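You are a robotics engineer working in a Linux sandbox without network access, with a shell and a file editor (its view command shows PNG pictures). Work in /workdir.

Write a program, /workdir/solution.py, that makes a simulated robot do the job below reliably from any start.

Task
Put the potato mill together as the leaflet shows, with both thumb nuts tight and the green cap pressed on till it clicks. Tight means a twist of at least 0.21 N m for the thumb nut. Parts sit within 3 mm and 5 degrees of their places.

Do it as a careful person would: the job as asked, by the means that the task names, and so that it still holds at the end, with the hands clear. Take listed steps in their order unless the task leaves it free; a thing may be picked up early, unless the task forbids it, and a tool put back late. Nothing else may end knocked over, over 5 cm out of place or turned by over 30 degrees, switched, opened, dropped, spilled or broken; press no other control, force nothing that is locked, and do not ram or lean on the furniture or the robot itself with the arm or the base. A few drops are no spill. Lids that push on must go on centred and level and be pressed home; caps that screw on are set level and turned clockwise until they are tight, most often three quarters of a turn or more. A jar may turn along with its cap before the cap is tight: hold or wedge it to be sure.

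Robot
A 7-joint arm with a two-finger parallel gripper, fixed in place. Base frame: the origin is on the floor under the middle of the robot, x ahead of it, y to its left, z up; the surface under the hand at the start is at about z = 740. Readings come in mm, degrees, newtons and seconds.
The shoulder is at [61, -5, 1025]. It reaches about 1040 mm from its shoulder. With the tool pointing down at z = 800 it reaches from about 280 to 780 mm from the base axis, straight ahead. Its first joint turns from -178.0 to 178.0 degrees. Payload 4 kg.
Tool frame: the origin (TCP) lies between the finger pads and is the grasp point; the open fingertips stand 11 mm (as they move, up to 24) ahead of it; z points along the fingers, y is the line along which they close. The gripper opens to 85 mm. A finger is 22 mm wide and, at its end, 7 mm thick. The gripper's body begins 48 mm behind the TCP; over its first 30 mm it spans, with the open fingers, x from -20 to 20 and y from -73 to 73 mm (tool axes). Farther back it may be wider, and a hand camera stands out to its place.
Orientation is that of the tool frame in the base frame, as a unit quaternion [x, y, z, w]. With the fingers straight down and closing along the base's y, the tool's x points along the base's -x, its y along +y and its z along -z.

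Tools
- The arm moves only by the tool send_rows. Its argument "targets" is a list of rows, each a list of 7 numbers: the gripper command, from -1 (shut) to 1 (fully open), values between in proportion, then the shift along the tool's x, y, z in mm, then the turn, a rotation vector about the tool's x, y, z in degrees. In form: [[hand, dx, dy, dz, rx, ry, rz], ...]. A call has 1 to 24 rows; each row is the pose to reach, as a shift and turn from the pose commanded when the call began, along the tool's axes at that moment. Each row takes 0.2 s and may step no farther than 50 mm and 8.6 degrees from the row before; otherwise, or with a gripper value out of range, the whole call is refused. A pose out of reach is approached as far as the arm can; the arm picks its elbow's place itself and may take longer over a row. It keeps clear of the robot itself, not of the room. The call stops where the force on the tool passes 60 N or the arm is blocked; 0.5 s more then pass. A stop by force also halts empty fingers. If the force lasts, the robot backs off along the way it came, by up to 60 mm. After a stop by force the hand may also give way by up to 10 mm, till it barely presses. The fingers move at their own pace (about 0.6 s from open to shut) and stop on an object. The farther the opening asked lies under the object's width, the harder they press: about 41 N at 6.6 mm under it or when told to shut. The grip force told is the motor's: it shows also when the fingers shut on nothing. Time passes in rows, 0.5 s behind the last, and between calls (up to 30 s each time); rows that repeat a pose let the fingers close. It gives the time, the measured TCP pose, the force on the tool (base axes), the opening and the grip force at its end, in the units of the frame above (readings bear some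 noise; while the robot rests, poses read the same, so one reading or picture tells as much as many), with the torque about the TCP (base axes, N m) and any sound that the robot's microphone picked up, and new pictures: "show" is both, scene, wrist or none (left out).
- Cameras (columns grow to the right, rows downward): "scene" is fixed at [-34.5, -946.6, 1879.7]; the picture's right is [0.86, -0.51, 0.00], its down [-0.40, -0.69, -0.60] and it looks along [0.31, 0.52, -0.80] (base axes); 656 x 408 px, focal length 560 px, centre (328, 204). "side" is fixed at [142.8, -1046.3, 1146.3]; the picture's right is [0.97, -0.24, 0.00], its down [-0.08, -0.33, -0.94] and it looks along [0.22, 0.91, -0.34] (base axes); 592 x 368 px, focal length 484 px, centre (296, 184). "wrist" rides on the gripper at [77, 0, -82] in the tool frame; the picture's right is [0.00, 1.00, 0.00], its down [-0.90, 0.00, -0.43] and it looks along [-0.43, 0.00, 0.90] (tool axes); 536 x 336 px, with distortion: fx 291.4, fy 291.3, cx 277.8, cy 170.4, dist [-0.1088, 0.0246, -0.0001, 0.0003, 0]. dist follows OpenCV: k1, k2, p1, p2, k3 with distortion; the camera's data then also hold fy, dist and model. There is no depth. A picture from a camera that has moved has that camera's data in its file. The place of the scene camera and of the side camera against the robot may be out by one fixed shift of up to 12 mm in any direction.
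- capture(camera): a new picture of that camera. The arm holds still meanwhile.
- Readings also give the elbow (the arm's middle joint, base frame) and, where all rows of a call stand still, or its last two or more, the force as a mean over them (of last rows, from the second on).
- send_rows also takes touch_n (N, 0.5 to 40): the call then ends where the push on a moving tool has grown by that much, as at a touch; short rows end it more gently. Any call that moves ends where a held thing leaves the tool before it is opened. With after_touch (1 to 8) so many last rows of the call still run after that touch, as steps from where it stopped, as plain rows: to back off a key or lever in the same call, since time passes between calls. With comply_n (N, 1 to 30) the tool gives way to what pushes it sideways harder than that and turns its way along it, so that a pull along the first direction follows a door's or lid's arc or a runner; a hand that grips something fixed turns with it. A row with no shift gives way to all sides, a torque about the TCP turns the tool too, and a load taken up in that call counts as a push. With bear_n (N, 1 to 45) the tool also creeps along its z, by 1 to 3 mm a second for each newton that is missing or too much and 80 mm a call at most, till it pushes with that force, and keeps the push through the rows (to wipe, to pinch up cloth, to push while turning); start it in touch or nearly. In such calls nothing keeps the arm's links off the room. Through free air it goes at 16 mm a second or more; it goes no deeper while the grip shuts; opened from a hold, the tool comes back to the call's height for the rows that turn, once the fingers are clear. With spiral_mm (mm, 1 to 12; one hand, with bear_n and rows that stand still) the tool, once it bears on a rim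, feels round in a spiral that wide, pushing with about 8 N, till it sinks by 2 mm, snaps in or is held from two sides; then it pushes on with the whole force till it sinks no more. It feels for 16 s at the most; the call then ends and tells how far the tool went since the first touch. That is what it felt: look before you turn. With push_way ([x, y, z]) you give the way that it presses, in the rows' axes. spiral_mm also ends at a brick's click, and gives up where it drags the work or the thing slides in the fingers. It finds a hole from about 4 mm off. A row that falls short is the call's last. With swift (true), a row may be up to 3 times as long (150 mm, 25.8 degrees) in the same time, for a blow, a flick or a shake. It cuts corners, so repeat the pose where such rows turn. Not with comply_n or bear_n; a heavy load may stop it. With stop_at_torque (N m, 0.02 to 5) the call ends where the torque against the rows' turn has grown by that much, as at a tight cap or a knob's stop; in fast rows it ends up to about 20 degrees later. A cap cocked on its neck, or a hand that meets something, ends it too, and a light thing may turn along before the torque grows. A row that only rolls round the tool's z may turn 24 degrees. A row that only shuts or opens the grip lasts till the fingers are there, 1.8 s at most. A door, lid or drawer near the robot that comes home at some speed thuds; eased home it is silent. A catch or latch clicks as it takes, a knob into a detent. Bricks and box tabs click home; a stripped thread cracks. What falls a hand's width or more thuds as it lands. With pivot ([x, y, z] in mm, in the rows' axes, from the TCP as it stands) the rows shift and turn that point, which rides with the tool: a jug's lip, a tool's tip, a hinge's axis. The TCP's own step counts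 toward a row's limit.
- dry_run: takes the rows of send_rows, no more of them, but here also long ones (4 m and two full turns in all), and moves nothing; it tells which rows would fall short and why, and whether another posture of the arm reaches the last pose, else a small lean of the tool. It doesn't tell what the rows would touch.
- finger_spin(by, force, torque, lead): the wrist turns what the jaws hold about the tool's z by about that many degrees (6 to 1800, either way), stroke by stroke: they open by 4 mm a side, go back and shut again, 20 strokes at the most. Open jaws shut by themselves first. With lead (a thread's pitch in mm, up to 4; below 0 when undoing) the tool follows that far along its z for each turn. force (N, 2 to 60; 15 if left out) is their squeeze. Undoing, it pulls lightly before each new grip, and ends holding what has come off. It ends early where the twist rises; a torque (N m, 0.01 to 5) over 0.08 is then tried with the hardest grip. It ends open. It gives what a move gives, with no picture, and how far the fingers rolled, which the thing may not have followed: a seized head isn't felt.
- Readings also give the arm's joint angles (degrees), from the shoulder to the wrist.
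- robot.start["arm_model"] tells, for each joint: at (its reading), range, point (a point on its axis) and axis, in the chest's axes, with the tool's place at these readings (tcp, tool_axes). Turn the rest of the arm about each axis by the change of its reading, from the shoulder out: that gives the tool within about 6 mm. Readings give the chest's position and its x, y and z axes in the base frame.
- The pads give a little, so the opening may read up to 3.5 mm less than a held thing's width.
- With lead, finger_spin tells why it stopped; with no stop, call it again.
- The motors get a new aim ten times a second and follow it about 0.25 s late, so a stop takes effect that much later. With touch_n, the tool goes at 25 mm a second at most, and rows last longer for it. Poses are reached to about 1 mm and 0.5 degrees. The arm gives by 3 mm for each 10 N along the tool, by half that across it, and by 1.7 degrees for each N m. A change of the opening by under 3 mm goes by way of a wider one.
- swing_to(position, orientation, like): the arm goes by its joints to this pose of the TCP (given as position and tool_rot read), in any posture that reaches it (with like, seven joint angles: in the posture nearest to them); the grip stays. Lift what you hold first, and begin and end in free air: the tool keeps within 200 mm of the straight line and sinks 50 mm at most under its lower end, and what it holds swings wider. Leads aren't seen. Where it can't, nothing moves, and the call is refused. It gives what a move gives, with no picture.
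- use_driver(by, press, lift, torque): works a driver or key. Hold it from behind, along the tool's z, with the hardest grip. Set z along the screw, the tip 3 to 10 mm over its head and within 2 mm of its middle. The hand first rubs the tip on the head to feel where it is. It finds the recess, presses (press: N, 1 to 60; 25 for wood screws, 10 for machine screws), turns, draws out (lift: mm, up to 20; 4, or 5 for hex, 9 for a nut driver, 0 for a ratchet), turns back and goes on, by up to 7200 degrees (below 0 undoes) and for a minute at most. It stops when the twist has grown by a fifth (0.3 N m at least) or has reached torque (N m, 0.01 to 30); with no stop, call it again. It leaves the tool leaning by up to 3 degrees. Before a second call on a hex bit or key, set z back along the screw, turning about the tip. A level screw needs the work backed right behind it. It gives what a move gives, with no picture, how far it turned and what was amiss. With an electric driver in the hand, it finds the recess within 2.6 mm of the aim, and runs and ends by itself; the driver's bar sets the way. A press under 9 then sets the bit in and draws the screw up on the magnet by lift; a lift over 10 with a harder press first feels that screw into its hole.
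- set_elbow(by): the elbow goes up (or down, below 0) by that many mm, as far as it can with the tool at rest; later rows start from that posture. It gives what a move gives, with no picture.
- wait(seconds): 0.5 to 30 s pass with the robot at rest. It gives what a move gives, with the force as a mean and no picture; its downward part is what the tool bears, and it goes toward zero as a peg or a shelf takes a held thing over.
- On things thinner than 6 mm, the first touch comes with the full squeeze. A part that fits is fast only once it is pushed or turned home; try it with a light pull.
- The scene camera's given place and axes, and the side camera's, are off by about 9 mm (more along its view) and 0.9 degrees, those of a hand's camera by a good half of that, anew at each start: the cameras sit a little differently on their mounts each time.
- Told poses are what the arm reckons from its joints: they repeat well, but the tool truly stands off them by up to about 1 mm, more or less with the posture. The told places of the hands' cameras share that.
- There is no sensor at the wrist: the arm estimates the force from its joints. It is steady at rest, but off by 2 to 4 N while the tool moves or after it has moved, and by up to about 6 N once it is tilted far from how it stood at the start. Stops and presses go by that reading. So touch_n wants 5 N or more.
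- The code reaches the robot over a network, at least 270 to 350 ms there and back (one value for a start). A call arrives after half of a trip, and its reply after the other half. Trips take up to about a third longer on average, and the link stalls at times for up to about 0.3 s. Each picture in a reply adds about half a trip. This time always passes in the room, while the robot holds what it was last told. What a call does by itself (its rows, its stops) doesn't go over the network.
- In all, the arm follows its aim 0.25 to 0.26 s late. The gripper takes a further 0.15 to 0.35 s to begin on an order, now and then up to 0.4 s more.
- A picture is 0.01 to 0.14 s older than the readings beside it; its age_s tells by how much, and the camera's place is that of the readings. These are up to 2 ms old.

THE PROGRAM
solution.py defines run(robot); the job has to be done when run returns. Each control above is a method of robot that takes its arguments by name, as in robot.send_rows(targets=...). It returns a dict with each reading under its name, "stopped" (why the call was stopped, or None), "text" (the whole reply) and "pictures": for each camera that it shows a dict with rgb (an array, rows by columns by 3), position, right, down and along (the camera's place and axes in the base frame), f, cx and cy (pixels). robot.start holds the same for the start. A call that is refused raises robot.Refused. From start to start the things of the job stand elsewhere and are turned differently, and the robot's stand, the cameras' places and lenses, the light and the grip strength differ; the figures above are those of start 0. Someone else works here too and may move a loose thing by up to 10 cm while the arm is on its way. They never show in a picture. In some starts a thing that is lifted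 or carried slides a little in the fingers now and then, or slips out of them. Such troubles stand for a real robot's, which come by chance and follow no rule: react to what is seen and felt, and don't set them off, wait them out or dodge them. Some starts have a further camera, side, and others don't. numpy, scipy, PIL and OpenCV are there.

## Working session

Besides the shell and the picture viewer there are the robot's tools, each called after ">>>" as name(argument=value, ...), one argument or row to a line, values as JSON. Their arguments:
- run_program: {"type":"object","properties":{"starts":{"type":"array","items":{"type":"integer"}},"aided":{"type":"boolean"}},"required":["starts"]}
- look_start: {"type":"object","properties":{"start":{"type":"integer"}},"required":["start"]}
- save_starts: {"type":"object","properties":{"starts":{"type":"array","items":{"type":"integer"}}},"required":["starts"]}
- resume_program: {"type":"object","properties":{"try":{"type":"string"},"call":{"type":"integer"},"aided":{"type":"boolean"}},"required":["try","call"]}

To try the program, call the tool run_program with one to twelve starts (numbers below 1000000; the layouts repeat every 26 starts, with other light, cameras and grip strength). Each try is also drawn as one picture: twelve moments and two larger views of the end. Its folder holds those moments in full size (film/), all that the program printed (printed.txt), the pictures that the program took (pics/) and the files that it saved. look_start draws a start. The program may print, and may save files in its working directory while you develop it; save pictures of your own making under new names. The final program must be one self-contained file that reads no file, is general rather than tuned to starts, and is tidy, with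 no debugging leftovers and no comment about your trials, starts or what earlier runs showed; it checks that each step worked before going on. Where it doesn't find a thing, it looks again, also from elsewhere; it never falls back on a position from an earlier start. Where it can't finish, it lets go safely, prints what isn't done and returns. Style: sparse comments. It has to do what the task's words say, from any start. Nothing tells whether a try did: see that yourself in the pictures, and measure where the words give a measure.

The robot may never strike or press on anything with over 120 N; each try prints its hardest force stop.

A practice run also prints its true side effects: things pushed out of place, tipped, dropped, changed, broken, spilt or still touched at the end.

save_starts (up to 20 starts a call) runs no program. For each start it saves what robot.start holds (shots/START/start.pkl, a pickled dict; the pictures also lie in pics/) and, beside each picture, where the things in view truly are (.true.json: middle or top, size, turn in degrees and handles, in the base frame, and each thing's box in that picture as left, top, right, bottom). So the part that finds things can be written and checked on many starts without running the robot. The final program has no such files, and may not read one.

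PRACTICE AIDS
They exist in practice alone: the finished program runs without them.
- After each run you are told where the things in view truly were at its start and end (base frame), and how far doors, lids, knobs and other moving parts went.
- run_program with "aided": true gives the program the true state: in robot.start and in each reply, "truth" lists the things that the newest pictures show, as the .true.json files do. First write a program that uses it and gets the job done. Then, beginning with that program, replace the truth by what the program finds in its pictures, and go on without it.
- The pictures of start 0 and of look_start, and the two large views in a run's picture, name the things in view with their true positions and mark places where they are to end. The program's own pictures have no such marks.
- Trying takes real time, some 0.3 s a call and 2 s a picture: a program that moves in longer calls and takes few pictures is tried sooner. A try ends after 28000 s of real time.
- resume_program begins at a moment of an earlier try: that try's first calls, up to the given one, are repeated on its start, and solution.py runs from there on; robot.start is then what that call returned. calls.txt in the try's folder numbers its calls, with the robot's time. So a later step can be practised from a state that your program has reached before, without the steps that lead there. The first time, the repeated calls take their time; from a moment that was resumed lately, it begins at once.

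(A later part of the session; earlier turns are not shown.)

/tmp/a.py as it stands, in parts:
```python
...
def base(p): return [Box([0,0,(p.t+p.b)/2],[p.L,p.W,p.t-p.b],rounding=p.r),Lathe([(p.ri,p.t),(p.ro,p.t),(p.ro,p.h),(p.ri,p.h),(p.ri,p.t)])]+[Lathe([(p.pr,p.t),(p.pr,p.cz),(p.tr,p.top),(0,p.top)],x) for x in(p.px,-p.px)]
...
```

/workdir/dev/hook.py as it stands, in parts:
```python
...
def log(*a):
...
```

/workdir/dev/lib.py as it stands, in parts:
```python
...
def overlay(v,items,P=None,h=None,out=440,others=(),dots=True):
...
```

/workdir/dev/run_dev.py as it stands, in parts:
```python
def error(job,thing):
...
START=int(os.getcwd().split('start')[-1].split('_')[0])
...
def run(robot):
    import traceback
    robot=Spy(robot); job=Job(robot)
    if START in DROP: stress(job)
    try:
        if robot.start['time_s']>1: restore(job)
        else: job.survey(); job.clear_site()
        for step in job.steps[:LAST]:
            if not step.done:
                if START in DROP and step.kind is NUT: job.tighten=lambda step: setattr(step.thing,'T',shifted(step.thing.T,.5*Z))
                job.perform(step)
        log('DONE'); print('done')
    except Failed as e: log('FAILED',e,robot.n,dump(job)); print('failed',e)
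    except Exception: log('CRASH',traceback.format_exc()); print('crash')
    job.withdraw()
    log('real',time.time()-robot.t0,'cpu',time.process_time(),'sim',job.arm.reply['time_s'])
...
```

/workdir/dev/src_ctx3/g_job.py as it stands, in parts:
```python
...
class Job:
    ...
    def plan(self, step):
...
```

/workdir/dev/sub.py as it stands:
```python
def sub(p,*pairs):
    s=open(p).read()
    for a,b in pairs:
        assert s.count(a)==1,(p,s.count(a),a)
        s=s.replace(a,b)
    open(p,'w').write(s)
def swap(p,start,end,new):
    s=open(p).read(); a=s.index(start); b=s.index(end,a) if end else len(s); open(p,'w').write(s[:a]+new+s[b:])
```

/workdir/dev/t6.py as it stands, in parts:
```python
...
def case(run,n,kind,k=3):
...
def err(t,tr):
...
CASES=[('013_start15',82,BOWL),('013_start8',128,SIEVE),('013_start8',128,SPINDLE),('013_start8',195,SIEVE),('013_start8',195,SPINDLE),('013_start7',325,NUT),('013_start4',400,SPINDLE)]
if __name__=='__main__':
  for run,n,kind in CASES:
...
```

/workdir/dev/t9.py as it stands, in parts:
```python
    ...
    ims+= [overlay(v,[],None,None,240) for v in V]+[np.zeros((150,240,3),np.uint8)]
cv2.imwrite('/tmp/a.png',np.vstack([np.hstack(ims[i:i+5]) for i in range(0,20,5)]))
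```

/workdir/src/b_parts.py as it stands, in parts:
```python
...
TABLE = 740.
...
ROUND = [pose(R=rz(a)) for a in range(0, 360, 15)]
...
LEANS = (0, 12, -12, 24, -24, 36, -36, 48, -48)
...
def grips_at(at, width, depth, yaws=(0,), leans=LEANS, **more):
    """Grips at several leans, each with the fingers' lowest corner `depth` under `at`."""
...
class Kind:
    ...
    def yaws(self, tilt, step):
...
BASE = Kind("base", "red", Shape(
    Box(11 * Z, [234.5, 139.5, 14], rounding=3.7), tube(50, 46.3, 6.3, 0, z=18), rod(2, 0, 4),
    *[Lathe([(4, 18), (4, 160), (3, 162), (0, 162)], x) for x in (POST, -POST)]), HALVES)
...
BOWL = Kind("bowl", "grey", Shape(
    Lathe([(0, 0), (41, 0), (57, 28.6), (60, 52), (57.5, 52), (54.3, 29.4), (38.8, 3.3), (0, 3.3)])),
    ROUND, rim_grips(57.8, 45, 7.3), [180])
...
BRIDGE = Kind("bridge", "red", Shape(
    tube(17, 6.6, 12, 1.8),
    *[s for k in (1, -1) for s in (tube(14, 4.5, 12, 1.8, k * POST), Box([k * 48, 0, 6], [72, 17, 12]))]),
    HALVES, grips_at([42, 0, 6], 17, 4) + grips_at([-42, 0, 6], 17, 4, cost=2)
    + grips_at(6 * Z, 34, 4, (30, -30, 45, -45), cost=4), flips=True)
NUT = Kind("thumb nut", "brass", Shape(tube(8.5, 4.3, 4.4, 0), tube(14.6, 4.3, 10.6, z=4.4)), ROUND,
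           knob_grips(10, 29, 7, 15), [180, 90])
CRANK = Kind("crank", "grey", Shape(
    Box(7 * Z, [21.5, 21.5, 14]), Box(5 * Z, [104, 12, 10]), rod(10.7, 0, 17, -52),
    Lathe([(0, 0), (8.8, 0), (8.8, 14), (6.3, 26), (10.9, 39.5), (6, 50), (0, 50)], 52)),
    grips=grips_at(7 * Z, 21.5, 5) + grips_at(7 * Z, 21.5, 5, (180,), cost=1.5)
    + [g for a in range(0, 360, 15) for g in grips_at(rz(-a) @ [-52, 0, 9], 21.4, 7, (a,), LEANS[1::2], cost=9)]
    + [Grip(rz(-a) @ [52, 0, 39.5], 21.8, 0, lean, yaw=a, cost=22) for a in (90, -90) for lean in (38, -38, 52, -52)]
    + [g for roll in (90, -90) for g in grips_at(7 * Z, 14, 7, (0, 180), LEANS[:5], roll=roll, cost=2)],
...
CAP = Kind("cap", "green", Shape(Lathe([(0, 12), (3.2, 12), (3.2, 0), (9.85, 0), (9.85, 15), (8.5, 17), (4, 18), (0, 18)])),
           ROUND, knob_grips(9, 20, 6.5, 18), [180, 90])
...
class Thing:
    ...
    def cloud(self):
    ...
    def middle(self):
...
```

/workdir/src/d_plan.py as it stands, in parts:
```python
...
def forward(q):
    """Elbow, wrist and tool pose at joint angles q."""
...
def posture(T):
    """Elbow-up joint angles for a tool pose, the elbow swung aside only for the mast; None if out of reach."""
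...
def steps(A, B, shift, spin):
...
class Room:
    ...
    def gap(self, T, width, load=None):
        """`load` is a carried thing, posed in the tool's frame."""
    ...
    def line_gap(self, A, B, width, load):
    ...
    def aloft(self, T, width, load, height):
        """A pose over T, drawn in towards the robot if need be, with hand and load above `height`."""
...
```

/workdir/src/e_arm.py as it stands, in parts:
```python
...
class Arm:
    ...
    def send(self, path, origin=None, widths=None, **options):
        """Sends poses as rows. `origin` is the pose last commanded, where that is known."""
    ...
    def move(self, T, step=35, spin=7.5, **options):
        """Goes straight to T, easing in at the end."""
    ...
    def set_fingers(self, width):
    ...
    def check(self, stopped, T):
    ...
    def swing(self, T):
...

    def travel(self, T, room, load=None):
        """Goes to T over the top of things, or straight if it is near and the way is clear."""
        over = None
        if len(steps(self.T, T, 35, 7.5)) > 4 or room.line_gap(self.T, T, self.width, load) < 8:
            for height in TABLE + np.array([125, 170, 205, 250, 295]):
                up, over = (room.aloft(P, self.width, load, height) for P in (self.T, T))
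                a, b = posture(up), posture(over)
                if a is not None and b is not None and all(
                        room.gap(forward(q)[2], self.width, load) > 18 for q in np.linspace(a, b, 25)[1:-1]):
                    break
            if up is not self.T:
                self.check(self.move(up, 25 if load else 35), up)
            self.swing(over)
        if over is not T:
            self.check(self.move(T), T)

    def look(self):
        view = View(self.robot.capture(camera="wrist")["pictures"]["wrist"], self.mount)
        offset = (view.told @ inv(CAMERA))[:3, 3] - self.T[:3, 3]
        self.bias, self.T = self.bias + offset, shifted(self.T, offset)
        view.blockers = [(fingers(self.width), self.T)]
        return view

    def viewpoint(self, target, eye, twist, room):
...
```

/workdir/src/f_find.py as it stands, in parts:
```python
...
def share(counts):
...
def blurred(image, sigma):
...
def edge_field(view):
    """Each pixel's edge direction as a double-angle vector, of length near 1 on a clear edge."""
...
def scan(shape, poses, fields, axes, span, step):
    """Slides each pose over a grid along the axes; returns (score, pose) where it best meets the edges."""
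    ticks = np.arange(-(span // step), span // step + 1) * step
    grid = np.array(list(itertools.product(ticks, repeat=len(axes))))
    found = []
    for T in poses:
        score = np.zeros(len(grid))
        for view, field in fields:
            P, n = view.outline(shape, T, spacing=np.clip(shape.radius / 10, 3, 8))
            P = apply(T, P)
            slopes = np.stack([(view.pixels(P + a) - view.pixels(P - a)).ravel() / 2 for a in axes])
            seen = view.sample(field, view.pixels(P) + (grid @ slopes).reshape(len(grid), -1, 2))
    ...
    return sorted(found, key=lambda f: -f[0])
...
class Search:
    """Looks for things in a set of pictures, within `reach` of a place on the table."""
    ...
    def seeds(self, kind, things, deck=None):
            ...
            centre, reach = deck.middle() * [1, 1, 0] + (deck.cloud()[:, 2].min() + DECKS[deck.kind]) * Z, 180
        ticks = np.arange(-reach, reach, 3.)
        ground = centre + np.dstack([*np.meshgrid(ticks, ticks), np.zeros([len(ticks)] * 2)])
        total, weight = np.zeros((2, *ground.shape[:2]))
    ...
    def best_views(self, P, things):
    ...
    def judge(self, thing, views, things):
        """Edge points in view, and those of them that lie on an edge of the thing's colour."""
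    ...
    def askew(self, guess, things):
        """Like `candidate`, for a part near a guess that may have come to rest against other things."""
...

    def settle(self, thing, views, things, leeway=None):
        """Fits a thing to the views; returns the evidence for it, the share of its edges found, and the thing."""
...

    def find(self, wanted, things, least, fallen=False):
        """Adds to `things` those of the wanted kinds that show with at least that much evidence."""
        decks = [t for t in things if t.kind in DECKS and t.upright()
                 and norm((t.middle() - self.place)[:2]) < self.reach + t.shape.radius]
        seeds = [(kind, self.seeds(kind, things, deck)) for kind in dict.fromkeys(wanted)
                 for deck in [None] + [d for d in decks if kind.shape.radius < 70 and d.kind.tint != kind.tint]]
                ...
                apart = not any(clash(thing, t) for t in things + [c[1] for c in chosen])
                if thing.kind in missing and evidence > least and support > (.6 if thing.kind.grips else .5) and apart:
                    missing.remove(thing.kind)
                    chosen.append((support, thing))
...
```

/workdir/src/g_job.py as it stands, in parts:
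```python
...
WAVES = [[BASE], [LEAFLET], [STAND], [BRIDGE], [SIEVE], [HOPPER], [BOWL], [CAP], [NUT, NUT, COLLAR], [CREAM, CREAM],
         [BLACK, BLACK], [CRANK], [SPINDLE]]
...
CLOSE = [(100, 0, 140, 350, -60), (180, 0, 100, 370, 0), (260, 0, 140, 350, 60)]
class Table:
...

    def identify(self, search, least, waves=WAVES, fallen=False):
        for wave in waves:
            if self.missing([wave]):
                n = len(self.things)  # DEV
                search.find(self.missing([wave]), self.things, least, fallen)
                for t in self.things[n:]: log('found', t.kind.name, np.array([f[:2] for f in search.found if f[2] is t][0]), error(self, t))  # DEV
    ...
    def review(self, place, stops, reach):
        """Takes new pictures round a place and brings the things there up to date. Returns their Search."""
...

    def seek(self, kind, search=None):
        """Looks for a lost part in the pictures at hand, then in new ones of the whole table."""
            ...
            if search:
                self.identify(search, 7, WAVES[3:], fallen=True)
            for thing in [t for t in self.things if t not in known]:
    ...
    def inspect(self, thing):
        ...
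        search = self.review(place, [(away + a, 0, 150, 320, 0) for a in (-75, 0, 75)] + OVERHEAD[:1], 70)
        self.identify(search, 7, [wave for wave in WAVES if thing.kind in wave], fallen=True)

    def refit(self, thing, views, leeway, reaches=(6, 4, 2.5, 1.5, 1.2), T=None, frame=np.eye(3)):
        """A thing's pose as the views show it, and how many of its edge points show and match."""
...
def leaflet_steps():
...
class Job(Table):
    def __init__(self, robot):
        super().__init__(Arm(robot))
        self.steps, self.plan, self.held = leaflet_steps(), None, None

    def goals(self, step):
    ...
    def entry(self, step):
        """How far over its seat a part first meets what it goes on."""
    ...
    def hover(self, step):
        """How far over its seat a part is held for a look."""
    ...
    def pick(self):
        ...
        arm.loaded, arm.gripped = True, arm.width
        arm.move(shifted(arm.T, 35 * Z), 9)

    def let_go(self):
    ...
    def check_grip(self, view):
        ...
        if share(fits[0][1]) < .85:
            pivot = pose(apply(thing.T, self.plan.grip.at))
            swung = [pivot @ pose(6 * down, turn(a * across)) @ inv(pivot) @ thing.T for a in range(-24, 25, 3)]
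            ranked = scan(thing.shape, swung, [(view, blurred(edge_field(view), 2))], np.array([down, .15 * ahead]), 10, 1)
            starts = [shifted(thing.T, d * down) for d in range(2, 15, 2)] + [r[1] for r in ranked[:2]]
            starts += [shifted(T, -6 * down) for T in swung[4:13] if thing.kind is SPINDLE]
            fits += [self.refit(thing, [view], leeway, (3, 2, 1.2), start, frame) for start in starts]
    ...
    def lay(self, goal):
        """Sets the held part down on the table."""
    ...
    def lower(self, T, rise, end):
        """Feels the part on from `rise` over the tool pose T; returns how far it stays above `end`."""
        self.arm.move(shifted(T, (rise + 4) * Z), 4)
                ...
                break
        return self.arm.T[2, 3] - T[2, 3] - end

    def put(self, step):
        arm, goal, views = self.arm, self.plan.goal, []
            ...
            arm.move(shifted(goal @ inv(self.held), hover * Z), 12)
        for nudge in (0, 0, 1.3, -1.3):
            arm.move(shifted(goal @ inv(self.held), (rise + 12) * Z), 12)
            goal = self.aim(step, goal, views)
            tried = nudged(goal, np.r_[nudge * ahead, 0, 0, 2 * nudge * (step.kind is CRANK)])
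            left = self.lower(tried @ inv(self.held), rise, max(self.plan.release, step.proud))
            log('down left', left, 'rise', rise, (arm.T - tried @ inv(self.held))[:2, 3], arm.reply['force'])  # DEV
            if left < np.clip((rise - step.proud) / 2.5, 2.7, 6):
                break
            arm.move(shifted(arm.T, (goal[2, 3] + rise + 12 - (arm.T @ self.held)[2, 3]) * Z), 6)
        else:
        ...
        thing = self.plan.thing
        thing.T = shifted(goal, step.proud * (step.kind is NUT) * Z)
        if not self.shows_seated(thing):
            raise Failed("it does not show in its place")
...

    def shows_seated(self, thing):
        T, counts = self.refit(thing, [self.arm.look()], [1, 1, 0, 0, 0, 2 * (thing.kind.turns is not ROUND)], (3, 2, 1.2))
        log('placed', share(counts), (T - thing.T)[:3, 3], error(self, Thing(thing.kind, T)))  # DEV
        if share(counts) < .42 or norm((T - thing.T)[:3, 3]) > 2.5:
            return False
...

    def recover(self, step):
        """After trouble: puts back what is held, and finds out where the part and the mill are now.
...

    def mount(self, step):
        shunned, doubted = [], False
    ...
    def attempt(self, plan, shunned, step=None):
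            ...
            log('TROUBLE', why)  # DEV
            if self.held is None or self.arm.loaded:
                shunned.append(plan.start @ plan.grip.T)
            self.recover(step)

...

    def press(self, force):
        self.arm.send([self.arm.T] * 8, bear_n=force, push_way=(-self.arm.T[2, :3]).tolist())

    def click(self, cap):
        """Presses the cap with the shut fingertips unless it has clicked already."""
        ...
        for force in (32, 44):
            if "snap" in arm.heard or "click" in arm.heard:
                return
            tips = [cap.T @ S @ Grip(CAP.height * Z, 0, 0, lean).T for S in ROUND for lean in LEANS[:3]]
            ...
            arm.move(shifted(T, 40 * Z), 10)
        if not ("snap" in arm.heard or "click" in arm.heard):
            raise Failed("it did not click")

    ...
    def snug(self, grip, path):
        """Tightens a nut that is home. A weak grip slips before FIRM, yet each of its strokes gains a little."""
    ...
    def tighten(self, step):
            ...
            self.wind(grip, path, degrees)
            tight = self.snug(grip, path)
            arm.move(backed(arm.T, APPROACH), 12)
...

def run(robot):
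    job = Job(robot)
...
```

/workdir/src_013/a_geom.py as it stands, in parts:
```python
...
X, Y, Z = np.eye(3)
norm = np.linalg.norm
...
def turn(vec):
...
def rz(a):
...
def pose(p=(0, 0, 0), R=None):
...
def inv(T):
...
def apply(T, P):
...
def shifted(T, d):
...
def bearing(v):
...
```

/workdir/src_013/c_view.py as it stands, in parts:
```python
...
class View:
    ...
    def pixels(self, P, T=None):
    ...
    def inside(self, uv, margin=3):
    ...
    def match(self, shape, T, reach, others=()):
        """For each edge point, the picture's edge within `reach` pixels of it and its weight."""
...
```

```bash
cd /workdir && cat dev/plantest.py dev/lay.py dev/t4.py dev/handtest.py
```

```text
from lay import *
odd=sys.argv[1]=='odd'
for s in map(int,sys.argv[2:]):
    W=layout(s)
    job=Job.__new__(Job); job.things=W; job.steps=leaflet_steps(); job.outline=np.vstack([t.cloud() for t in W if t.kind is not LEAFLET])
    out=[];t0=time.time(); rng=np.random.default_rng(s)
    for step in job.steps[2:]:
        p=job.plan_clearing(step)
        if p: out.append(f'CLEAR-{step.kind.name}/{p.cost:.0f}'); p.thing.T=p.goal
    for step in job.steps:
        k=step.kind; o=k.name[:4]+':'
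        if not job.loose(k):
            out.append(o+'?'); t=Thing(k,job.goals(step)[0]); t.placed=True; W.append(t); continue
        if odd and len(k.rests)>1 and k is not BOWL:
            for t in job.loose(k):
                if t.upright() and t.T[2,3]<741: t.T=k.lying(np.r_[t.middle()[:2],TABLE],rng.choice(k.rests[1:]),rng.uniform(0,360))
            o+=f'[{angle(t.T[:3,2],Z):.0f}]'
        t1=time.time()
        try:
            mv=job.choose(step,[]); t=mv[0].thing; o+='>'.join(f'{p.grip.lean:.0f}/{p.cost:.0f}' for p in mv)
        except Failed: o+='NONE'; t=job.loose(k)[0]; mv=[]
        if time.time()-t1>10: o+=f'({time.time()-t1:.0f}s)'
        t.T=job.goals(step)[0]; t.placed=True
        if len(mv)!=1 or mv[0].cost>14 or odd and '[' in o: out.append(o)
    print(s,*out,round(time.time()-t0),flush=True)
import sys,time; sys.path.insert(0,'dev')
from lib import *
from s2 import truth
exec(open('/workdir/dev/world.py').read())
def log(*a): pass
def layout(s):
    T=truth(s)+(truth(s+26) if s<14 else [])
    for f in sorted(glob.glob(f'/workdir/runs/008_start{s}/p*.pkl')+glob.glob(f'/workdir/runs/012_start{s}/p00[0-2]*.pkl')): T+=pickle.load(open(f,'rb'))['truth'] or []
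    W=things_of(T); base=[t for t in W if t.kind is BASE][0]
    if not any(t.kind is LEAFLET for t in W):
        ahead=s in (0,2,4,7,11,12); d=X if ahead else Y
        m=max((t.cloud()@d).max() for t in W if abs((t.middle()-base.middle())@np.cross(Z,d))<240)
        p=base.T[:3,3]+(m+12+96-base.T[:3,3]@d)*d; W.append(Thing(LEAFLET,pose(p,rz(-90*ahead))))
    return W
def topmap(W,c,h=200,out=400,extra=()):
    im=np.full((out,out,3),255,np.uint8); s=out/2/h
    col={'red':(0,0,220),'green':(0,160,0),'brass':(0,170,220),'cream':(120,200,230),'wood':(60,110,160),'black':(0,0,0),'grey':(140,140,140),'paper':(230,180,120)}
    def dot(P,cc):
        for p in P: cv2.circle(im,(int(out/2+s*(p[0]-c[0])),int(out/2-s*(p[1]-c[1]))),1,cc,-1)
    dot(TRUNK,(255,0,255))
    for t in sorted(W,key=lambda t:-t.shape.radius): dot(t.cloud(),col[t.kind.tint])
    for P in extra: dot(P,(255,0,0))
    d=unit((SHOULDER-c)[:2]); cv2.arrowedLine(im,(out//2+int(150*d[0]),out//2-int(150*d[1])),(out//2+int(190*d[0]),out//2-int(190*d[1])),(255,0,255),2)
    return im
from state import *
import time
job=load_state(sorted(glob.glob('/workdir/runs/013_start24/state*.pkl'))[10])
print([(t.kind.name,t.placed) for t in job.things if not t.placed])
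for kind,idx in ((NUT,10),(CAP,13),(CRANK,12)):
  step=job.steps[idx]
  for tilt in kind.rests[1:]:
    for yaw in (0,70):
      keep=list(job.things); t=job.loose(kind)[0]; job.things=[x for x in job.things if x.kind is not kind]; n=Thing(kind,kind.lying(t.middle()*[1,1,0]+TABLE*Z,tilt,yaw)); job.things.append(n)
      t0=time.time(); m=job.choose(step,[]); print(kind.name,tilt,yaw,[(round(p.grip.lean),round(p.cost)) for p in m],round(time.time()-t0,1))
      if not m: why(n,Room(job.things,n),4)
      job.things=keep
from data import *
import re,types
def log(*a): pass
def error(*a): return ''
def view(run,n):
    v=load(f'/workdir/runs/{run}/p{n:04d}.pkl',np.load(f'/workdir/runs/{run}/mount.npy')); v.tool=shifted(v.tool,(v.told@inv(CAMERA))[:3,3]-v.tool[:3,3]); v.blockers=[(fingers(v.width),v.tool)]; return v
K={k.name:k for k in KINDS.values()}; rng=np.random.default_rng(0); res=collections.defaultdict(list)
for run in sys.argv[1:]:
    txt=open(f'/workdir/runs/{run}/log.txt').read(); L=txt.split('\n')
    bias=np.mean([eval(m) for m in re.findall(r'\nmate .*TRUE-est (\[.*?\])',txt)],0)
    for l in L:
        m=re.match(r'  #(\d+) capture',l)
        if m: cap=int(m[1])
        if l.startswith('pick'): k=K[l.split(' lean')[0][5:]]; first=True
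        if l.startswith('in hand') and first:
            first=False; v=view(run,cap); tr=min((t for t in v.truth if KINDS.get(t['name']) is k),key=lambda t:norm(t['centre']-v.tool[:3,3]))
            if 10<tr['tilt']<170 or k is CRANK: continue
            T0=pose(tr['centre']-bias-k.height/2*Z,rz(tr['yaw'])); y=v.tool[:3,1]; down=-unit(Z-(Z@y)*y); o=[]
            for slide in (0,4,9):
                job=Job.__new__(Job); N=shifted(T0,-slide*down+rng.normal(0,.3,3)-.5*y); t=Thing(k,N); job.things=[t]; job.arm=types.SimpleNamespace(T=v.tool); job.held=inv(v.tool)@N
                job.plan=Plan(0,t,types.SimpleNamespace(at=apply(inv(N),apply(v.tool,12*Z))),0,0,0)
                s=job.check_grip(v); e=(t.T-T0)[:3,3]; a=angle(t.T[:3,2],Z); res[k.name,slide].append([s,norm(e[:2]),abs(e[2]),a])
                if norm(e[:2])>2 or abs(e[2])>2.5 or a>2.5 or s<.4: print(run,cap,k.name,slide,round(s,2),e.round(1),round(a,1))
for n in K:
    if (n,0) in res: print(n,len(res[n,0]),*[f'| min s {np.min(res[n,d],0)[0]:.2f} mean {np.mean(res[n,d],0).round(2)}' for d in (0,4,9)])
```

```bash
cd /workdir && cat > dev/miss.py <<'E'
import re,sys,collections,numpy as np
R=collections.defaultdict(list)
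for r in sys.argv[1:]:
    L=open(r+'/log.txt').read().split('\n'); h=m=None
    for l in L:
        if l.startswith('pick '): kind=l[5:].split(' lean')[0]; lean=round(float(l.split('lean ')[1].split()[0])); n=0
        e=re.search(r'TRUE-est (\[.*?\])',l)
        if l.startswith('in hand'): h=e and np.array(eval(e[1]))
        if l.startswith('mate'): m=e and np.array(eval(e[1]))
        if l.startswith('down left'):
            left,rise=float(l.split()[2]),float(l.split()[4]); n+=1
            rel=np.linalg.norm((h-m)[:2]) if h is not None and m is not None else -1
            if n==1: R[kind].append((round(rel,1),left>2.7,r[5:].replace('_start','/'),lean))
for k,v in R.items(): print(k,len(v),'rel mean',np.mean([x[0] for x in v]).round(2),'max',max(x[0] for x in v),'misses',[(float(x[0]),x[2],x[3]) for x in v if x[1]])
E
python dev/miss.py runs/018_* runs/013_*
```

```text
black sleeve 52 rel mean 0.79 max 4.6 misses [(0.3, '013/17', 12), (4.6, '013/17', 24), (2.8, '013/17', 24), (0.5, '013/17', 24), (0.1, '013/17', 24), (1.1, '013/17', 24)]
bowl 21 rel mean 1.23 max 2.9 misses []
hopper 21 rel mean 0.8 max 2.0 misses []
sieve disc 21 rel mean 0.39 max 0.9 misses []
spindle 20 rel mean 0.72 max 2.1 misses [(1.0, '013/2', -51)]
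cream sleeve 38 rel mean 0.8 max 2.1 misses [(1.2, '013/23', -54)]
brass collar 19 rel mean 2.51 max 25.6 misses [(25.6, '013/4', -12)]
bridge 18 rel mean 1.11 max 4.0 misses [(1.0, '018/11', -36), (4.0, '013/23', -12)]
thumb nut 31 rel mean 0.84 max 2.0 misses []
crank 13 rel mean 0.98 max 3.5 misses [(2.3, '018/22', 24), (3.5, '013/23', 0)]
cap 12 rel mean 0.73 max 1.6 misses []
```

```bash
cd /workdir && cp -r src /tmp/src018 && cat > /tmp/e1.py <<'E'
import sys; sys.path.insert(0,'/workdir/dev')
from sub import *
swap('src/e_arm.py','    def travel(self','    def look(self','''    def travel(self, T, room, load=None):
        """Goes to T over the top of things, or straight if it is near and the way is clear."""
        def clear(a, b):
            return a is not None and all(room.gap(forward(q)[2], self.width, load) > 18
                                         for q in np.linspace(a, b, 25)[1:-1])

        over = None
        if len(steps(self.T, T, 35, 7.5)) > 4 or room.line_gap(self.T, T, self.width, load) < 8:
            for height in (125, 170, 205, 250, 295, 350):
                up, end = (room.aloft(P, self.width, load, TABLE + height) for P in (self.T, T))
                if posture(end) is None:
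                    continue
                over = end
                if clear(posture(up), posture(end)) or height > 290:
                    if up is not self.T and posture(up) is not None:
                        self.check(self.move(up, 25 if load else 35), up)
                    if clear(self.q, posture(end)):
                        break
            self.swing(T if over is None else over)
        if over is not T:
            self.check(self.move(T), T)

''')
sub('src/f_find.py',
('''        ticks = np.arange(-reach, reach, 3.)
''','''        ticks = np.arange(-max(reach, 180), max(reach, 180), 3.)
'''),
('''    def settle(self, thing''','''    def perched(self, kind, seat, rise, things):
        """The likeliest pose of a part that has dropped on to what it goes on, at any turn and height."""
        poses = [shifted(seat @ pose(R=rz(a)), h * Z) for a in kind.yaws(0, 4) for h in np.arange(2, rise + 6, 9)]
        fields = self.fields(kind, seat[:3, 3] + rise * Z, 1.5, things)
        return Thing(kind, scan(kind.shape, poses, fields, Z[None], 4.5, 1.5)[0][1])

    def settle(self, thing'''),
('''    def find(self, wanted, things, least, fallen=False):''','''    def find(self, wanted, things, least, fallen=False, guess=None):'''),
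('''        found = []
        for rank in range(10):''','''        found = []
        if guess and guess.kind in wanted:
            views = self.best_views(guess.middle() + 10 * Z, things)
            found = [self.settle(Thing(guess.kind, guess.T), views, things), self.askew(guess, things)] if views else []
        for rank in range(10):'''))
sub('src/g_job.py',
('waves=WAVES, fallen=False):\n        for wave','waves=WAVES, fallen=False, guess=None):\n        for wave'),
('self.things, least, fallen)','self.things, least, fallen, guess)'),
('def seek(self, kind, search=None):','def seek(self, kind, search=None, guess=None):'),
('self.identify(search, 7, WAVES[3:], fallen=True)','self.identify(search, 7, WAVES[3:], True, guess)'),
('if thing.kind in wave], fallen=True)','if thing.kind in wave], True, thing)'),
)
E
python /tmp/e1.py && cat > dev/t11.py <<'E'
from t6 import *
def nums(run,a,b): return [int(f[-8:-4]) for f in sorted(glob.glob(f'/workdir/runs/{run}/p0*.pkl')) if a<=int(f[-8:-4])<=b]
def show(S,tr):
    for e,s,t in sorted(S.found,key=lambda f:-f[0])[:4]: print('   ',round(e,1),round(s,2),err(t,tr),round(bearing(t.T[:3,0])))
if __name__=='__main__':
  for run,kind,n in (('018_start25',BOWL,73),('018_start22',CRANK,432)):
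    N=nums(run,n,n+60); print(N)
    V,tr,things=case(run,n,kind); S=Search(V,np.array(tr[0]['centre'])+[20,20,0],260); W=list(things); S.find([kind],W,7,True); show(S,tr); g=W[-1]
    V,tr,things=case(run,N[3],kind,4); S=Search(V,g.middle(),70); W=list(things); print(S.find([kind],W,7,True)); show(S,tr)
    W=list(things); print(S.find([kind],W,7,True,g)); show(S,tr)
  V,tr,things=case('018_start11',285,BRIDGE); base=[t for t in things if t.kind is BASE][0]; S=Search(V,base.middle(),260); t0=time.time()
  g=S.perched(BRIDGE,base.T@pose(138*Z),42,things); print(time.time()-t0,tr[0]); W=list(things); print(S.find([BRIDGE],W,7,True,g)); show(S,tr)
E
export OMP_NUM_THREADS=1 OPENBLAS_NUM_THREADS=1; cd dev && time python t11.py
```

```text
[76, 78, 81, 83, 87, 89, 92, 94, 96, 98, 100, 102, 104, 106, 109, 111, 115, 117, 120, 122, 124, 126, 128, 130, 132]
    33.0 0.62 ([-2.0, 2.0, 0.0], 0, 0) 0
    27.8 0.55 ([-2.0, 2.0, 1.0], 0, 1) -1
    -6.6 0.19 ([222.0, -190.0, 0.0], 0, 180) 0
    -12.2 0.1 ([23.0, -319.0, 0.0], 0, 180) 0
[]
    34.2 0.63 ([-1.0, 1.0, 0.0], 0, 0) 0
    26.3 0.55 ([-1.0, 1.0, 0.0], 0, 1) 1
[]
    34.2 0.63 ([-1.0, 1.0, 0.0], 0, 0) 0
    33.4 0.62 ([-1.0, 1.0, 0.0], 0, 0) 0
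    28.6 0.56 ([-1.0, 1.0, -0.0], 0, 1) -2
    26.3 0.55 ([-1.0, 1.0, 0.0], 0, 1) 1
[437, 439, 441, 444, 446, 448, 450, 453, 455, 457, 459, 461, 463, 465, 467, 470, 472, 474, 476, 478, 480, 482, 484, 486, 488, 491]
    37.3 0.74 ([-1.0, -2.0, 9.0], 88, 90) 177
    21.4 0.62 ([-85.0, -136.0, 9.0], 88, 90) 7
    18.8 0.59 ([20.0, -129.0, 9.0], 88, 90) 1
    6.6 0.5 ([-141.0, -119.0, -5.0], 88, 0) 2
[<lib.Kind object at 0x7f0434d93f20>]
    26.2 0.54 ([-1.0, 0.0, 1.0], 88, 88) 179
    15.8 0.55 ([-1.0, 0.0, 9.0], 88, 90) 179
[<lib.Kind object at 0x7f0434d93f20>]
    26.2 0.54 ([-1.0, 0.0, 1.0], 88, 88) 179
    25.1 0.54 ([-1.0, 0.0, 1.0], 88, 89) 179
    15.8 0.55 ([-1.0, 0.0, 9.0], 88, 90) 179
    15.0 0.54 ([0.0, -2.0, 9.0], 88, 90) 177
3.2472875118255615 {'name': 'bridge bar', 'centre': [411.0, -164.0, 883.0], 'size': [216.0, 32.0, 12.0], 'yaw': 71.0, 'tilt': 0, 'foot_top_z': [877.0, 889.0]}
[<lib.Kind object at 0x7f0434d9f150>]
    219.4 0.93 ([3.0, -1.0, 0.0], 0, 0) -109
    186.7 0.87 ([3.0, -1.0, 1.0], 0, 0) -109
    -16.2 0.2 ([8.0, 80.0, 137.0], 0, 0) 76
    -21.4 0.15 ([-50.0, -65.0, 137.0], 0, 0) 69
real	0m48.426s
user	0m46.014s
sys	0m0.684s
```

```bash
cd /workdir/dev && export OMP_NUM_THREADS=1 OPENBLAS_NUM_THREADS=1; cat > /tmp/v1.py <<'E'
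import sys; sys.path.insert(0,'/workdir/dev')
from t11 import *
run='018_start22'
V,tr,things=case(run,432,CRANK); S=Search(V,np.array(tr[0]['centre'])+[20,20,0],260); W=list(things); S.find([CRANK],W,7,True); g=W[-1]; print(tr[0],g.middle())
F=sorted(S.found,key=lambda f:-f[0])
V2,_,_=case(run,444,CRANK,4)
ims=[overlay(v,[(CRANK.shape,g.T)],g.middle(),90,330) for v in V+V2]+[overlay(V[0],[(CRANK.shape,f[2].T) for f in F[1:3]],F[1][2].middle(),110,330)]
cv2.imwrite('/tmp/a.png',np.vstack([np.hstack(ims[:4]),np.hstack(ims[4:])]))
E
python /tmp/v1.py
```

```text
{'name': 'mill crank', 'centre': [231.0, 553.0, 760.0], 'size': [126.0, 22.0, 50.0], 'yaw': 179.0, 'tilt': 88, 'foot_top_z': [738.0, 782.0]} [231.75712437 555.05993811 750.82052673]
```

View /tmp/a.png

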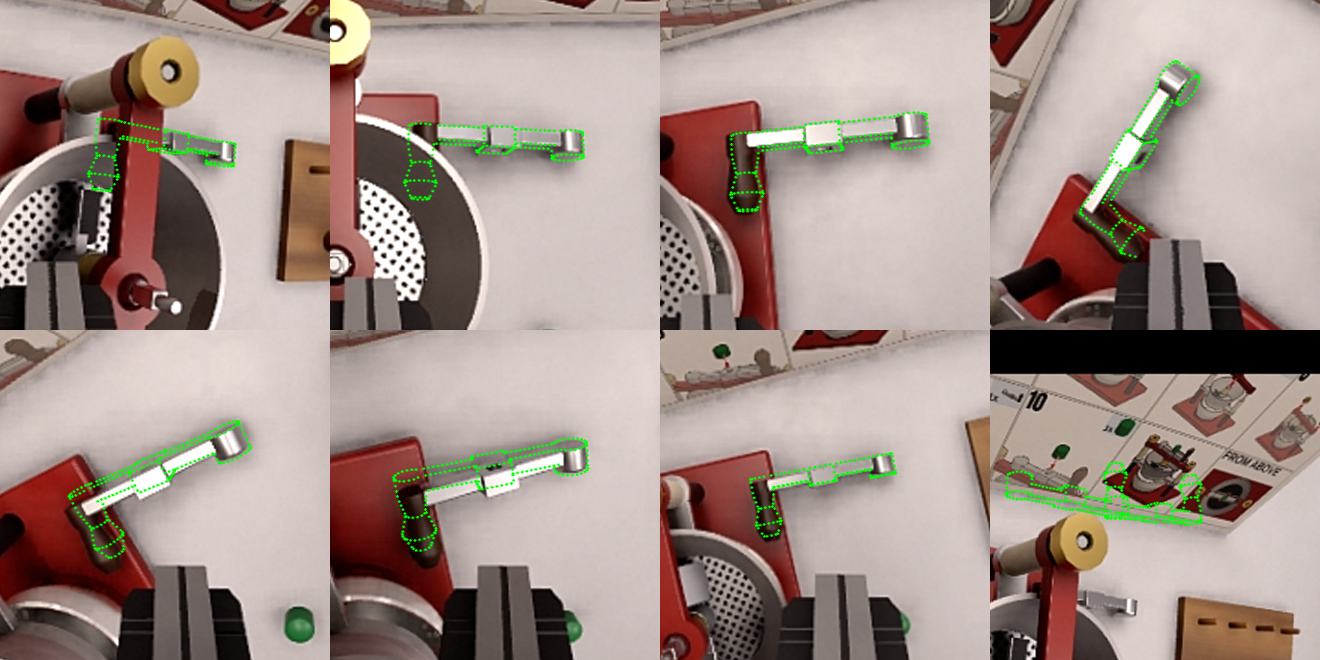

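```bash
cd /workdir && cat dev/t8.py; grep -h '^found' runs/013_*/log.txt runs/018_*/log.txt | python -c "
import sys,re,collections,numpy as np
R=collections.defaultdict(list)
for l in sys.stdin:
    m=re.match(r'found (.*?) \[(.*?), (.*?)\] TRUE-est (\[.*?\])',l)
    if m: R[m[1]].append((float(m[3]),float(m[2]),round(float(np.linalg.norm(eval(m[4])[:2])))))
for k,v in R.items(): print(k,len(v),'low',sorted(x for x in v if x[2]<12)[:4],'wrong',[x for x in v if x[2]>=12][:5])
"
```

```text
from t6 import *
import re
def reviews(run):
    L=open(f'/workdir/runs/{run}/log.txt').read().split('\n'); out=[]
    for i,l in enumerate(L):
        if l.startswith('base now'):
            ns=[int(re.match(r'  #(\d+)',x).group(1)) for x in L[max(0,i-12):i] if 'capture' in x][-3:]
            out.append(ns)
    return out
for run in sys.argv[1:]:
  for ns in reviews(run)[:2]:
    if len(ns)<3: continue
    V=[view(run,n) for n in ns]; st=state(run,ns[0]); tr=[t for v in V for t in v.truth]
    A=sum(np.eye(3)-np.outer(v.T[:3,2],v.T[:3,2]) for v in V); place=np.linalg.solve(A,sum((np.eye(3)-np.outer(v.T[:3,2],v.T[:3,2]))@v.T[:3,3] for v in V))
    S=Search(V,place,260); print(run,ns,place.round())
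    for kind in dict.fromkeys(t.kind for t in st if t.kind.grips and not t.placed):
        gone=[t for t in st if t.kind is kind and not t.placed][0]; things=[t for t in st if t is not gone]; n=len(things); t0=time.time()
        S.find([kind],things,7,True); c=[t for t in tr if KINDS.get(t['name']) is kind]
        if len(things)>n:
            f=[f for f in S.found if f[2] is things[-1]][0]; e=err(things[-1],c) if c else None
            bad=e is None or norm(e[0])>4
            if bad or f[1]<.75: print('   ','PHANTOM' if bad else '',kind.name,np.round(f[:2],2),e,things[-1].middle().round(),round(time.time()-t0))
        elif norm((gone.middle()-place)[:2])<240: print('    missed',kind.name,gone.middle().round(),round(time.time()-t0))
    sys.stdout.flush()
parts stand 24 low [(0.84, 102.69, 3), (0.85, 86.52, 1), (0.86, 80.39, 1), (0.88, 116.53, 2)] wrong []
bridge 28 low [(0.81, 74.59, 2), (0.83, 81.26, 1), (0.84, 89.37, 2), (0.85, 89.6, 2)] wrong [(0.64, 9.73, 62)]
sieve disc 34 low [(0.63, 19.38, 5), (0.64, 20.25, 5), (0.65, 23.69, 2), (0.66, 24.17, 2)] wrong []
hopper 27 low [(0.7, 71.43, 3), (0.74, 89.31, 2), (0.75, 113.63, 2), (0.76, 79.03, 3)] wrong []
bowl 30 low [(0.69, 31.72, 3), (0.72, 53.15, 3), (0.73, 56.73, 2), (0.74, 55.66, 2)] wrong []
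cap 28 low [(0.82, 14.58, 2), (0.84, 16.06, 2), (0.84, 17.32, 1), (0.84, 17.35, 2)] wrong []
brass collar 25 low [(0.74, 15.58, 2), (0.84, 24.66, 2), (0.85, 23.1, 2), (0.87, 28.2, 1)] wrong []
thumb nut 97 low [(0.73, 12.0, 2), (0.76, 22.9, 1), (0.76, 23.12, 1), (0.78, 26.1, 2)] wrong []
cream sleeve 53 low [(0.6, 8.68, 2), (0.64, 11.6, 1), (0.7, 10.2, 2), (0.73, 16.37, 1)] wrong []
black sleeve 53 low [(0.73, 18.12, 3), (0.82, 31.29, 1), (0.83, 27.22, 1), (0.85, 28.98, 3)] wrong []
crank 45 low [(0.66, 19.0, 2), (0.66, 19.78, 1), (0.69, 47.77, 2), (0.69, 53.2, 2)] wrong []
spindle 27 low [(0.67, 35.22, 3), (0.74, 43.48, 3), (0.77, 52.54, 1), (0.78, 59.97, 2)] wrong [(0.62, 22.93, 99)]
leaflet 22 low [(0.64, 63.03, 2), (0.69, 92.85, 1), (0.7, 77.95, 3), (0.7, 90.48, 4)] wrong []
```

```bash
cd /workdir && cat > /tmp/e2.py <<'E'
import sys; sys.path.insert(0,'/workdir/dev')
from sub import *
sub('src/f_find.py',
('''        """The likeliest pose of a part that has dropped on to what it goes on, at any turn and height."""
        poses = [shifted(seat @ pose(R=rz(a)), h * Z) for a in kind.yaws(0, 4) for h in np.arange(2, rise + 6, 9)]
        fields = self.fields(kind, seat[:3, 3] + rise * Z, 1.5, things)
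        return Thing(kind, scan(kind.shape, poses, fields, Z[None], 4.5, 1.5)[0][1])
''','''        """Like `candidate`, for a part that has dropped on to what it goes on, at any turn and height."""
        poses = [shifted(seat @ pose(R=rz(a)), h * Z) for a in kind.yaws(0, 4) for h in np.arange(2, rise + 6, 9)]
        fields = self.fields(kind, seat[:3, 3] + rise * Z, 1.5, things)
        if len(fields) < 2:
            return -np.inf, 0, None
        thing = Thing(kind, scan(kind.shape, poses, fields, Z[None], 4.5, 1.5)[0][1])
        return self.settle(thing, [f[0] for f in fields], things, [2, 2, 2, 2, 2, 3])
'''),
('''        """Adds to `things` those of the wanted kinds that show with at least that much evidence."""
''','''        """Adds to `things` those of the wanted kinds that show with at least that much evidence.

        A guess from other pictures is more readily believed."""
'''),
('''        found = []
        if guess and guess.kind in wanted:
            views = self.best_views(guess.middle() + 10 * Z, things)
            found = [self.settle(Thing(guess.kind, guess.T), views, things), self.askew(guess, things)] if views else []
''','''        views = guess and self.best_views(guess.middle() + 10 * Z, things)
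        found = [self.settle(Thing(guess.kind, guess.T), views, things), self.askew(guess, things)] if views else []
'''),
('''                if thing.kind in missing and evidence > least and support > (.6 if thing.kind.grips else .5) and apart:
''','''                expected = not thing.kind.grips or guess and norm(guess.middle() - thing.middle()) < 15
                floor = .5 if expected else .6 - min(.07, evidence / 500)
                if thing.kind in missing and evidence > least and support > floor and apart:
'''))
sub('src/g_job.py',
('def seek(self, kind, search=None, guess=None):','def seek(self, kind, search=None):'),
('self.identify(search, 7, WAVES[3:], True, guess)','self.identify(search, 7, WAVES[3:], fallen=True)'),
('''            pivot = pose(apply(thing.T, self.plan.grip.at))
            swung = [pivot @ pose(6 * down, turn(a * across)) @ inv(pivot) @ thing.T for a in range(-24, 25, 3)]
            ranked = scan(thing.shape, swung, [(view, blurred(edge_field(view), 2))], np.array([down, .15 * ahead]), 10, 1)
            starts = [shifted(thing.T, d * down) for d in range(2, 15, 2)] + [r[1] for r in ranked[:2]]
''','''            pivot, field = pose(apply(thing.T, self.plan.grip.at)), [(view, blurred(edge_field(view), 2))]
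            swung = [pivot @ pose(6 * down, turn(a * across)) @ inv(pivot) @ thing.T for a in range(-24, 25, 3)]
            ranked = scan(thing.shape, swung, field, np.array([down, .15 * ahead]), 10, 1)[:2]
            if thing.kind is BRIDGE:
                spun = [thing.T @ pose(R=rz(a)) for a in np.arange(-15, 16, 1.5)]
                ranked += scan(thing.shape, spun, field, np.array([down, .3 * ahead]), 6, 1)[:2]
            starts = [shifted(thing.T, d * down) for d in range(2, 15, 2)] + [r[1] for r in ranked]
'''))
swap('src/g_job.py','    def recover(self','    def mount(self','''    def recover(self, step, baffled):
        """After trouble: puts back what is held, and finds out where the part and the mill are now.

        `step` is given if the part was on its way to its seat, where it may have ended up after all.
        """
        arm, thing = self.arm, self.plan.thing
        spot = thing.middle() if self.held is None else arm.T[:3, 3]
        if arm.loaded:
            try:
                self.lay(self.plan.start)
                self.review(spot, CLOSE, 260)
                return
            except Failed:
                if arm.loaded:
                    raise
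                spot = arm.T[:3, 3]
        off = np.full(3, np.inf) if step is None or self.held is None else (arm.T @ self.held - self.plan.goal)[:3, 3]
        if norm(off[:2]) < 15:
            arm.set_fingers(self.plan.grip.open)
            arm.move(shifted(arm.T, max(0, self.hover(step) - off[2]) * Z), 8)
        self.things = [t for t in self.things if t is not thing]
        search = self.review(spot, CLOSE, 260)
        if not (norm(off[:2]) < 80 and self.find_on_mill(step, thing, search)):
            self.seek(thing.kind, None if baffled else search)

    def find_on_mill(self, step, thing, search):
        """Looks for a part in its seat, then on the way down to it."""
        goal = min(self.goals(step), key=lambda G: norm(G - self.plan.goal))
        thing.T = seat = shifted(goal, step.proud * (step.kind is NUT) * Z)
        views = [v for v in search.views if v.inside(v.pixels(thing.middle()))]
        if not views:
            return False
        thing.T = self.refit(thing, views, self.play(thing, 1), (2.5, 1.5, 1.2))[0]
        log('seated?', (thing.T - seat)[:3, 3], share(search.judge(thing, views, self.things)))  # DEV
        if share(search.judge(thing, views, self.things)) > .6 and norm((thing.T - seat)[:3, 3]) < 3:
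            thing.placed, step.thing = True, thing
        else:
            evidence, support, thing = search.perched(step.kind, goal, self.entry(step), self.things)
            log('perched?', evidence, support, thing and error(self, thing))  # DEV
            if support < .72 or evidence < 10:
                return False
        self.things.append(thing)
        return True

''')
sub('src/g_job.py',
('''            if self.held is None or self.arm.loaded:
                shunned.append(plan.start @ plan.grip.T)
            self.recover(step)''','''            if self.held is None or self.arm.loaded and plan.grip in self.tried:
                shunned.append(plan.start @ plan.grip.T)
            self.tried.append(plan.grip)
            self.recover(step, self.held is None and len(shunned) > 2)'''),
('self.steps, self.plan, self.held = leaflet_steps(), None, None','self.steps, self.plan, self.held, self.tried = leaflet_steps(), None, None, []'),
('''        thing.T = shifted(goal, step.proud * (step.kind is NUT) * Z)
        if not self.shows_seated(thing):''','''        thing.T = shifted(goal, step.proud * (step.kind is NUT) * Z)
        if not (step.kind is CAP and self.clicked() or self.shows_seated(thing)):'''),
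('''    def shows_seated(self, thing):
        T, counts = self.refit(thing, [self.arm.look()], [1, 1, 0, 0, 0, 2 * (thing.kind.turns is not ROUND)], (3, 2, 1.2))
''','''    @staticmethod
    def play(thing, rise=0):
        """The leeway of a part in its seat."""
        tilt = 2 * (thing.kind is CRANK)
        return [1, 1, rise, tilt, tilt, 2 * (thing.kind.turns is not ROUND)]

    def shows_seated(self, thing):
        T, counts = self.refit(thing, [self.arm.look()], self.play(thing), (5, 3, 2, 1.2)[thing.kind not in (CRANK, CAP):])
'''),
("if share(counts) < .42 or norm((T - thing.T)[:3, 3]) > 2.5:","if share(counts) < .42 or norm((T - thing.T)[:3, 3]) > 3:"),
('''    def click(self, cap):''','''    def clicked(self):
        return "snap" in self.arm.heard or "click" in self.arm.heard

    def click(self, cap):'''),
('''            if "snap" in arm.heard or "click" in arm.heard:
''','''            if self.clicked():
'''),
('''        if not ("snap" in arm.heard or "click" in arm.heard):
''','''        if not self.clicked():
'''),
('tight = self.snug(grip, path)','tight = self.snug(grip, path[0 if grip.lean else max(0, len(path) - 6) // 2:])'),
)
sub('src/b_parts.py',('''    + [g for a in range(0, 360, 15) for g in grips_at(rz(-a) @ [-52, 0, 9], 21.4, 7, (a,), LEANS[1::2], cost=9)]
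''',''))
E
python /tmp/e2.py && export OMP_NUM_THREADS=1 OPENBLAS_NUM_THREADS=1 && (python dev/plantest.py no 0 1 2 3 4 5 6 7 8 9 10 11 12 > /tmp/p1.txt 2>&1 & python dev/plantest.py no 13 14 15 16 17 18 19 20 21 22 23 24 25 > /tmp/p2.txt 2>&1; wait; cat /tmp/p1.txt /tmp/p2.txt | cut -c1-220)
```

```text
0 11
1 6
2 spin:102/18>-51/32 crea:24/14 9
3 7
4 10
5 CLEAR-cap/2 14
6 12
7 5
8 7
9 CLEAR-brass collar/3 8
10 blac:-90/11>-45/17(11s) spin:-114/22>-51/15>0/0(53s) 69
11 crea:66/7>45/23>0/3(36s) 43
12 14
13 CLEAR-cream sleeve/2 12
14 crea:36/19 cran:24/14 9
15 13
16 7
17 6
18 blac:-78/7>54/29 8
19 cran:-24/14 7
20 blac:-48/23 6
21 12
22 7
23 CLEAR-cap/2 crea:90/8>45/35 19
24 7
25 CLEAR-cream sleeve/2 13
```

```bash
cd /workdir && cat > /tmp/e3.py <<'E'
import sys; sys.path.insert(0,'/workdir/dev')
from sub import *
sub('src/g_job.py',
('''        for nudge in (0, 0, 1.3, -1.3):
''','''        end, slack = max(self.plan.release, step.proud), np.clip((rise - step.proud) / 2.5, 2.7, 6)
        for nudge, feel in ((0, False), (0, True), (1.3, True), (-1.3, True)):
'''),
('''            left = self.lower(tried @ inv(self.held), rise, max(self.plan.release, step.proud))
            log('down left', left, 'rise', rise, (arm.T - tried @ inv(self.held))[:2, 3], arm.reply['force'])  # DEV
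            if left < np.clip((rise - step.proud) / 2.5, 2.7, 6):
                break
''','''            tried = shifted(tried, astray(step))  # DEV
            T = tried @ inv(self.held)
            self.lower(T, rise, end)
            log('down left', arm.T[2, 3] - T[2, 3] - end, 'rise', rise, (arm.T - T)[:2, 3], arm.reply['force'])  # DEV
            if feel and not self.plan.release and arm.T[2, 3] - T[2, 3] > end + slack:
                self.press(9, spiral_mm=4)
                log('felt', arm.T[2, 3] - T[2, 3] - end, (arm.T - T)[:2, 3], arm.reply['force'])  # DEV
            if arm.T[2, 3] - T[2, 3] < end + slack:
                break
'''),
('''        """Feels the part on from `rise` over the tool pose T; returns how far it stays above `end`."""''',
 '''        """Feels the part on from `rise` to `end` over the tool pose T."""'''),
('''                break
        return self.arm.T[2, 3] - T[2, 3] - end
''','''                break
'''),
('''    def press(self, force):
        self.arm.send([self.arm.T] * 8, bear_n=force, push_way=(-self.arm.T[2, :3]).tolist())''',
'''    def press(self, force, **options):
        self.arm.send([self.arm.T] * 8, bear_n=force, push_way=(-self.arm.T[2, :3]).tolist(), **options)'''),
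('''        arm.move(shifted(arm.T, 35 * Z), 9)
''','''        low = thing.cloud()[:, 2].min()
        top = max(t.cloud()[:, 2].max() for t in self.things if t.placed or t.kind is BASE)
        arm.move(shifted(arm.T, max(35, (low > TABLE + 60) * (top + 12 - low)) * Z), 9)
'''))
sub('dev/run_dev.py',("LAST=99","""def astray(step):
    if START not in ASTRAY or step.kind.name not in ASTRAY[START]: return np.zeros(3)
    a=np.random.default_rng(START+int(step.seat[2,3])).uniform(0,360); d=ASTRAY[START][step.kind.name]*rz(a)@X; log('ASTRAY',d); return d
ASTRAY={22:{'cap':2.5},3:{'cap':0},2:{'crank':3,'cap':2.5},9:{'crank':3.5,'cap':3}}
LAST=99"""),
("        log('DONE'); print('done')","        log('DONE'); print('done'); after(job)"),
("def run(robot):","""def after(job):
    a=job.arm
    def tell(tag):
        a.look(); log(tag,[(t['name'][-5:],t['centre'],t['tilt'],t['foot_top_z']) for t in a.robot.truth if t['name'] in('mill crank','end cap','paddle spindle','mill base')])
    tell('end0'); a.robot.wait(seconds=20); tell('end1')
def run(robot):"""))
E
python /tmp/e3.py && ./build.sh dev/hook.py dev/world.py dev/run_dev.py
```

```text
1788 solution.py
```

>>> resume_program(
  try="018_start22",
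  call=368,
  aided=true,
)

```text
start 22: the program ran to its end; ended at 950 s after 47 calls; force stops 0; side effects: none; picture: runs/019_start22/film.png
truly, at the start (base frame, mm): mill base middle [120.0, 490.0, 821.0], turned -91.0 degrees; catch bowl middle [-36.0, 422.0, 766.0], turned 80.0 degrees; mill hopper middle [-154.0, 646.0, 766.0], turned -14.0 degrees; sieve disc middle [529.0, 332.0, 749.0], turned -3.0 degrees; paddle spindle middle [315.0, 315.0, 788.0], turned 100.0 degrees; brass collar middle [504.0, 419.0, 752.0], turned -124.0 degrees; black sleeve middle [269.0, 385.0, 770.0], turned 178.0 degrees; cream sleeve middle [357.0, 395.0, 766.0], turned -2.0 degrees; black sleeve middle [454.0, 352.0, 770.0], turned 171.0 degrees; cream sleeve middle [405.0, 270.0, 766.0], turned 2.0 degrees; bridge bar middle [160.0, 330.0, 746.0], turned -1.0 degrees; mill crank middle [571.0, 645.0, 765.0], turned -154.0 degrees; thumb nut middle [205.0, 271.0, 747.0], turned -47.0 degrees; thumb nut middle [627.0, 557.0, 747.0], turned 129.0 degrees; end cap middle [266.0, 432.0, 749.0], turned -157.0 degrees; leaflet middle [224.0, 760.0, 873.0], turned 2.0 degrees
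truly, at the end (base frame, mm): mill base middle [120.0, 490.0, 821.0], turned -91.0 degrees; catch bowl middle [121.0, 490.0, 784.0], turned 35.0 degrees; mill hopper middle [121.0, 490.0, 844.0], turned -91.0 degrees; sieve disc middle [120.0, 489.0, 831.0], turned 53.0 degrees; paddle spindle middle [120.0, 488.0, 872.0], turned 89.0 degrees; brass collar middle [120.0, 488.0, 865.0], turned -110.0 degrees; black sleeve middle [118.0, 396.0, 788.0], turned -162.0 degrees; cream sleeve middle [121.0, 583.0, 852.0], turned 9.0 degrees; black sleeve middle [121.0, 584.0, 788.0], turned -155.0 degrees; cream sleeve middle [118.0, 396.0, 852.0], turned -13.0 degrees; bridge bar middle [120.0, 489.0, 884.0], turned 89.0 degrees; mill crank middle [121.0, 487.0, 919.0], turned -91.0 degrees; thumb nut middle [122.0, 584.0, 897.0], turned -42.0 degrees; thumb nut middle [119.0, 396.0, 897.0], turned 133.0 degrees; end cap middle [120.0, 488.0, 918.0], turned -77.0 degrees; leaflet middle [224.0, 760.0, 873.0], turned 2.0 degrees
done
```

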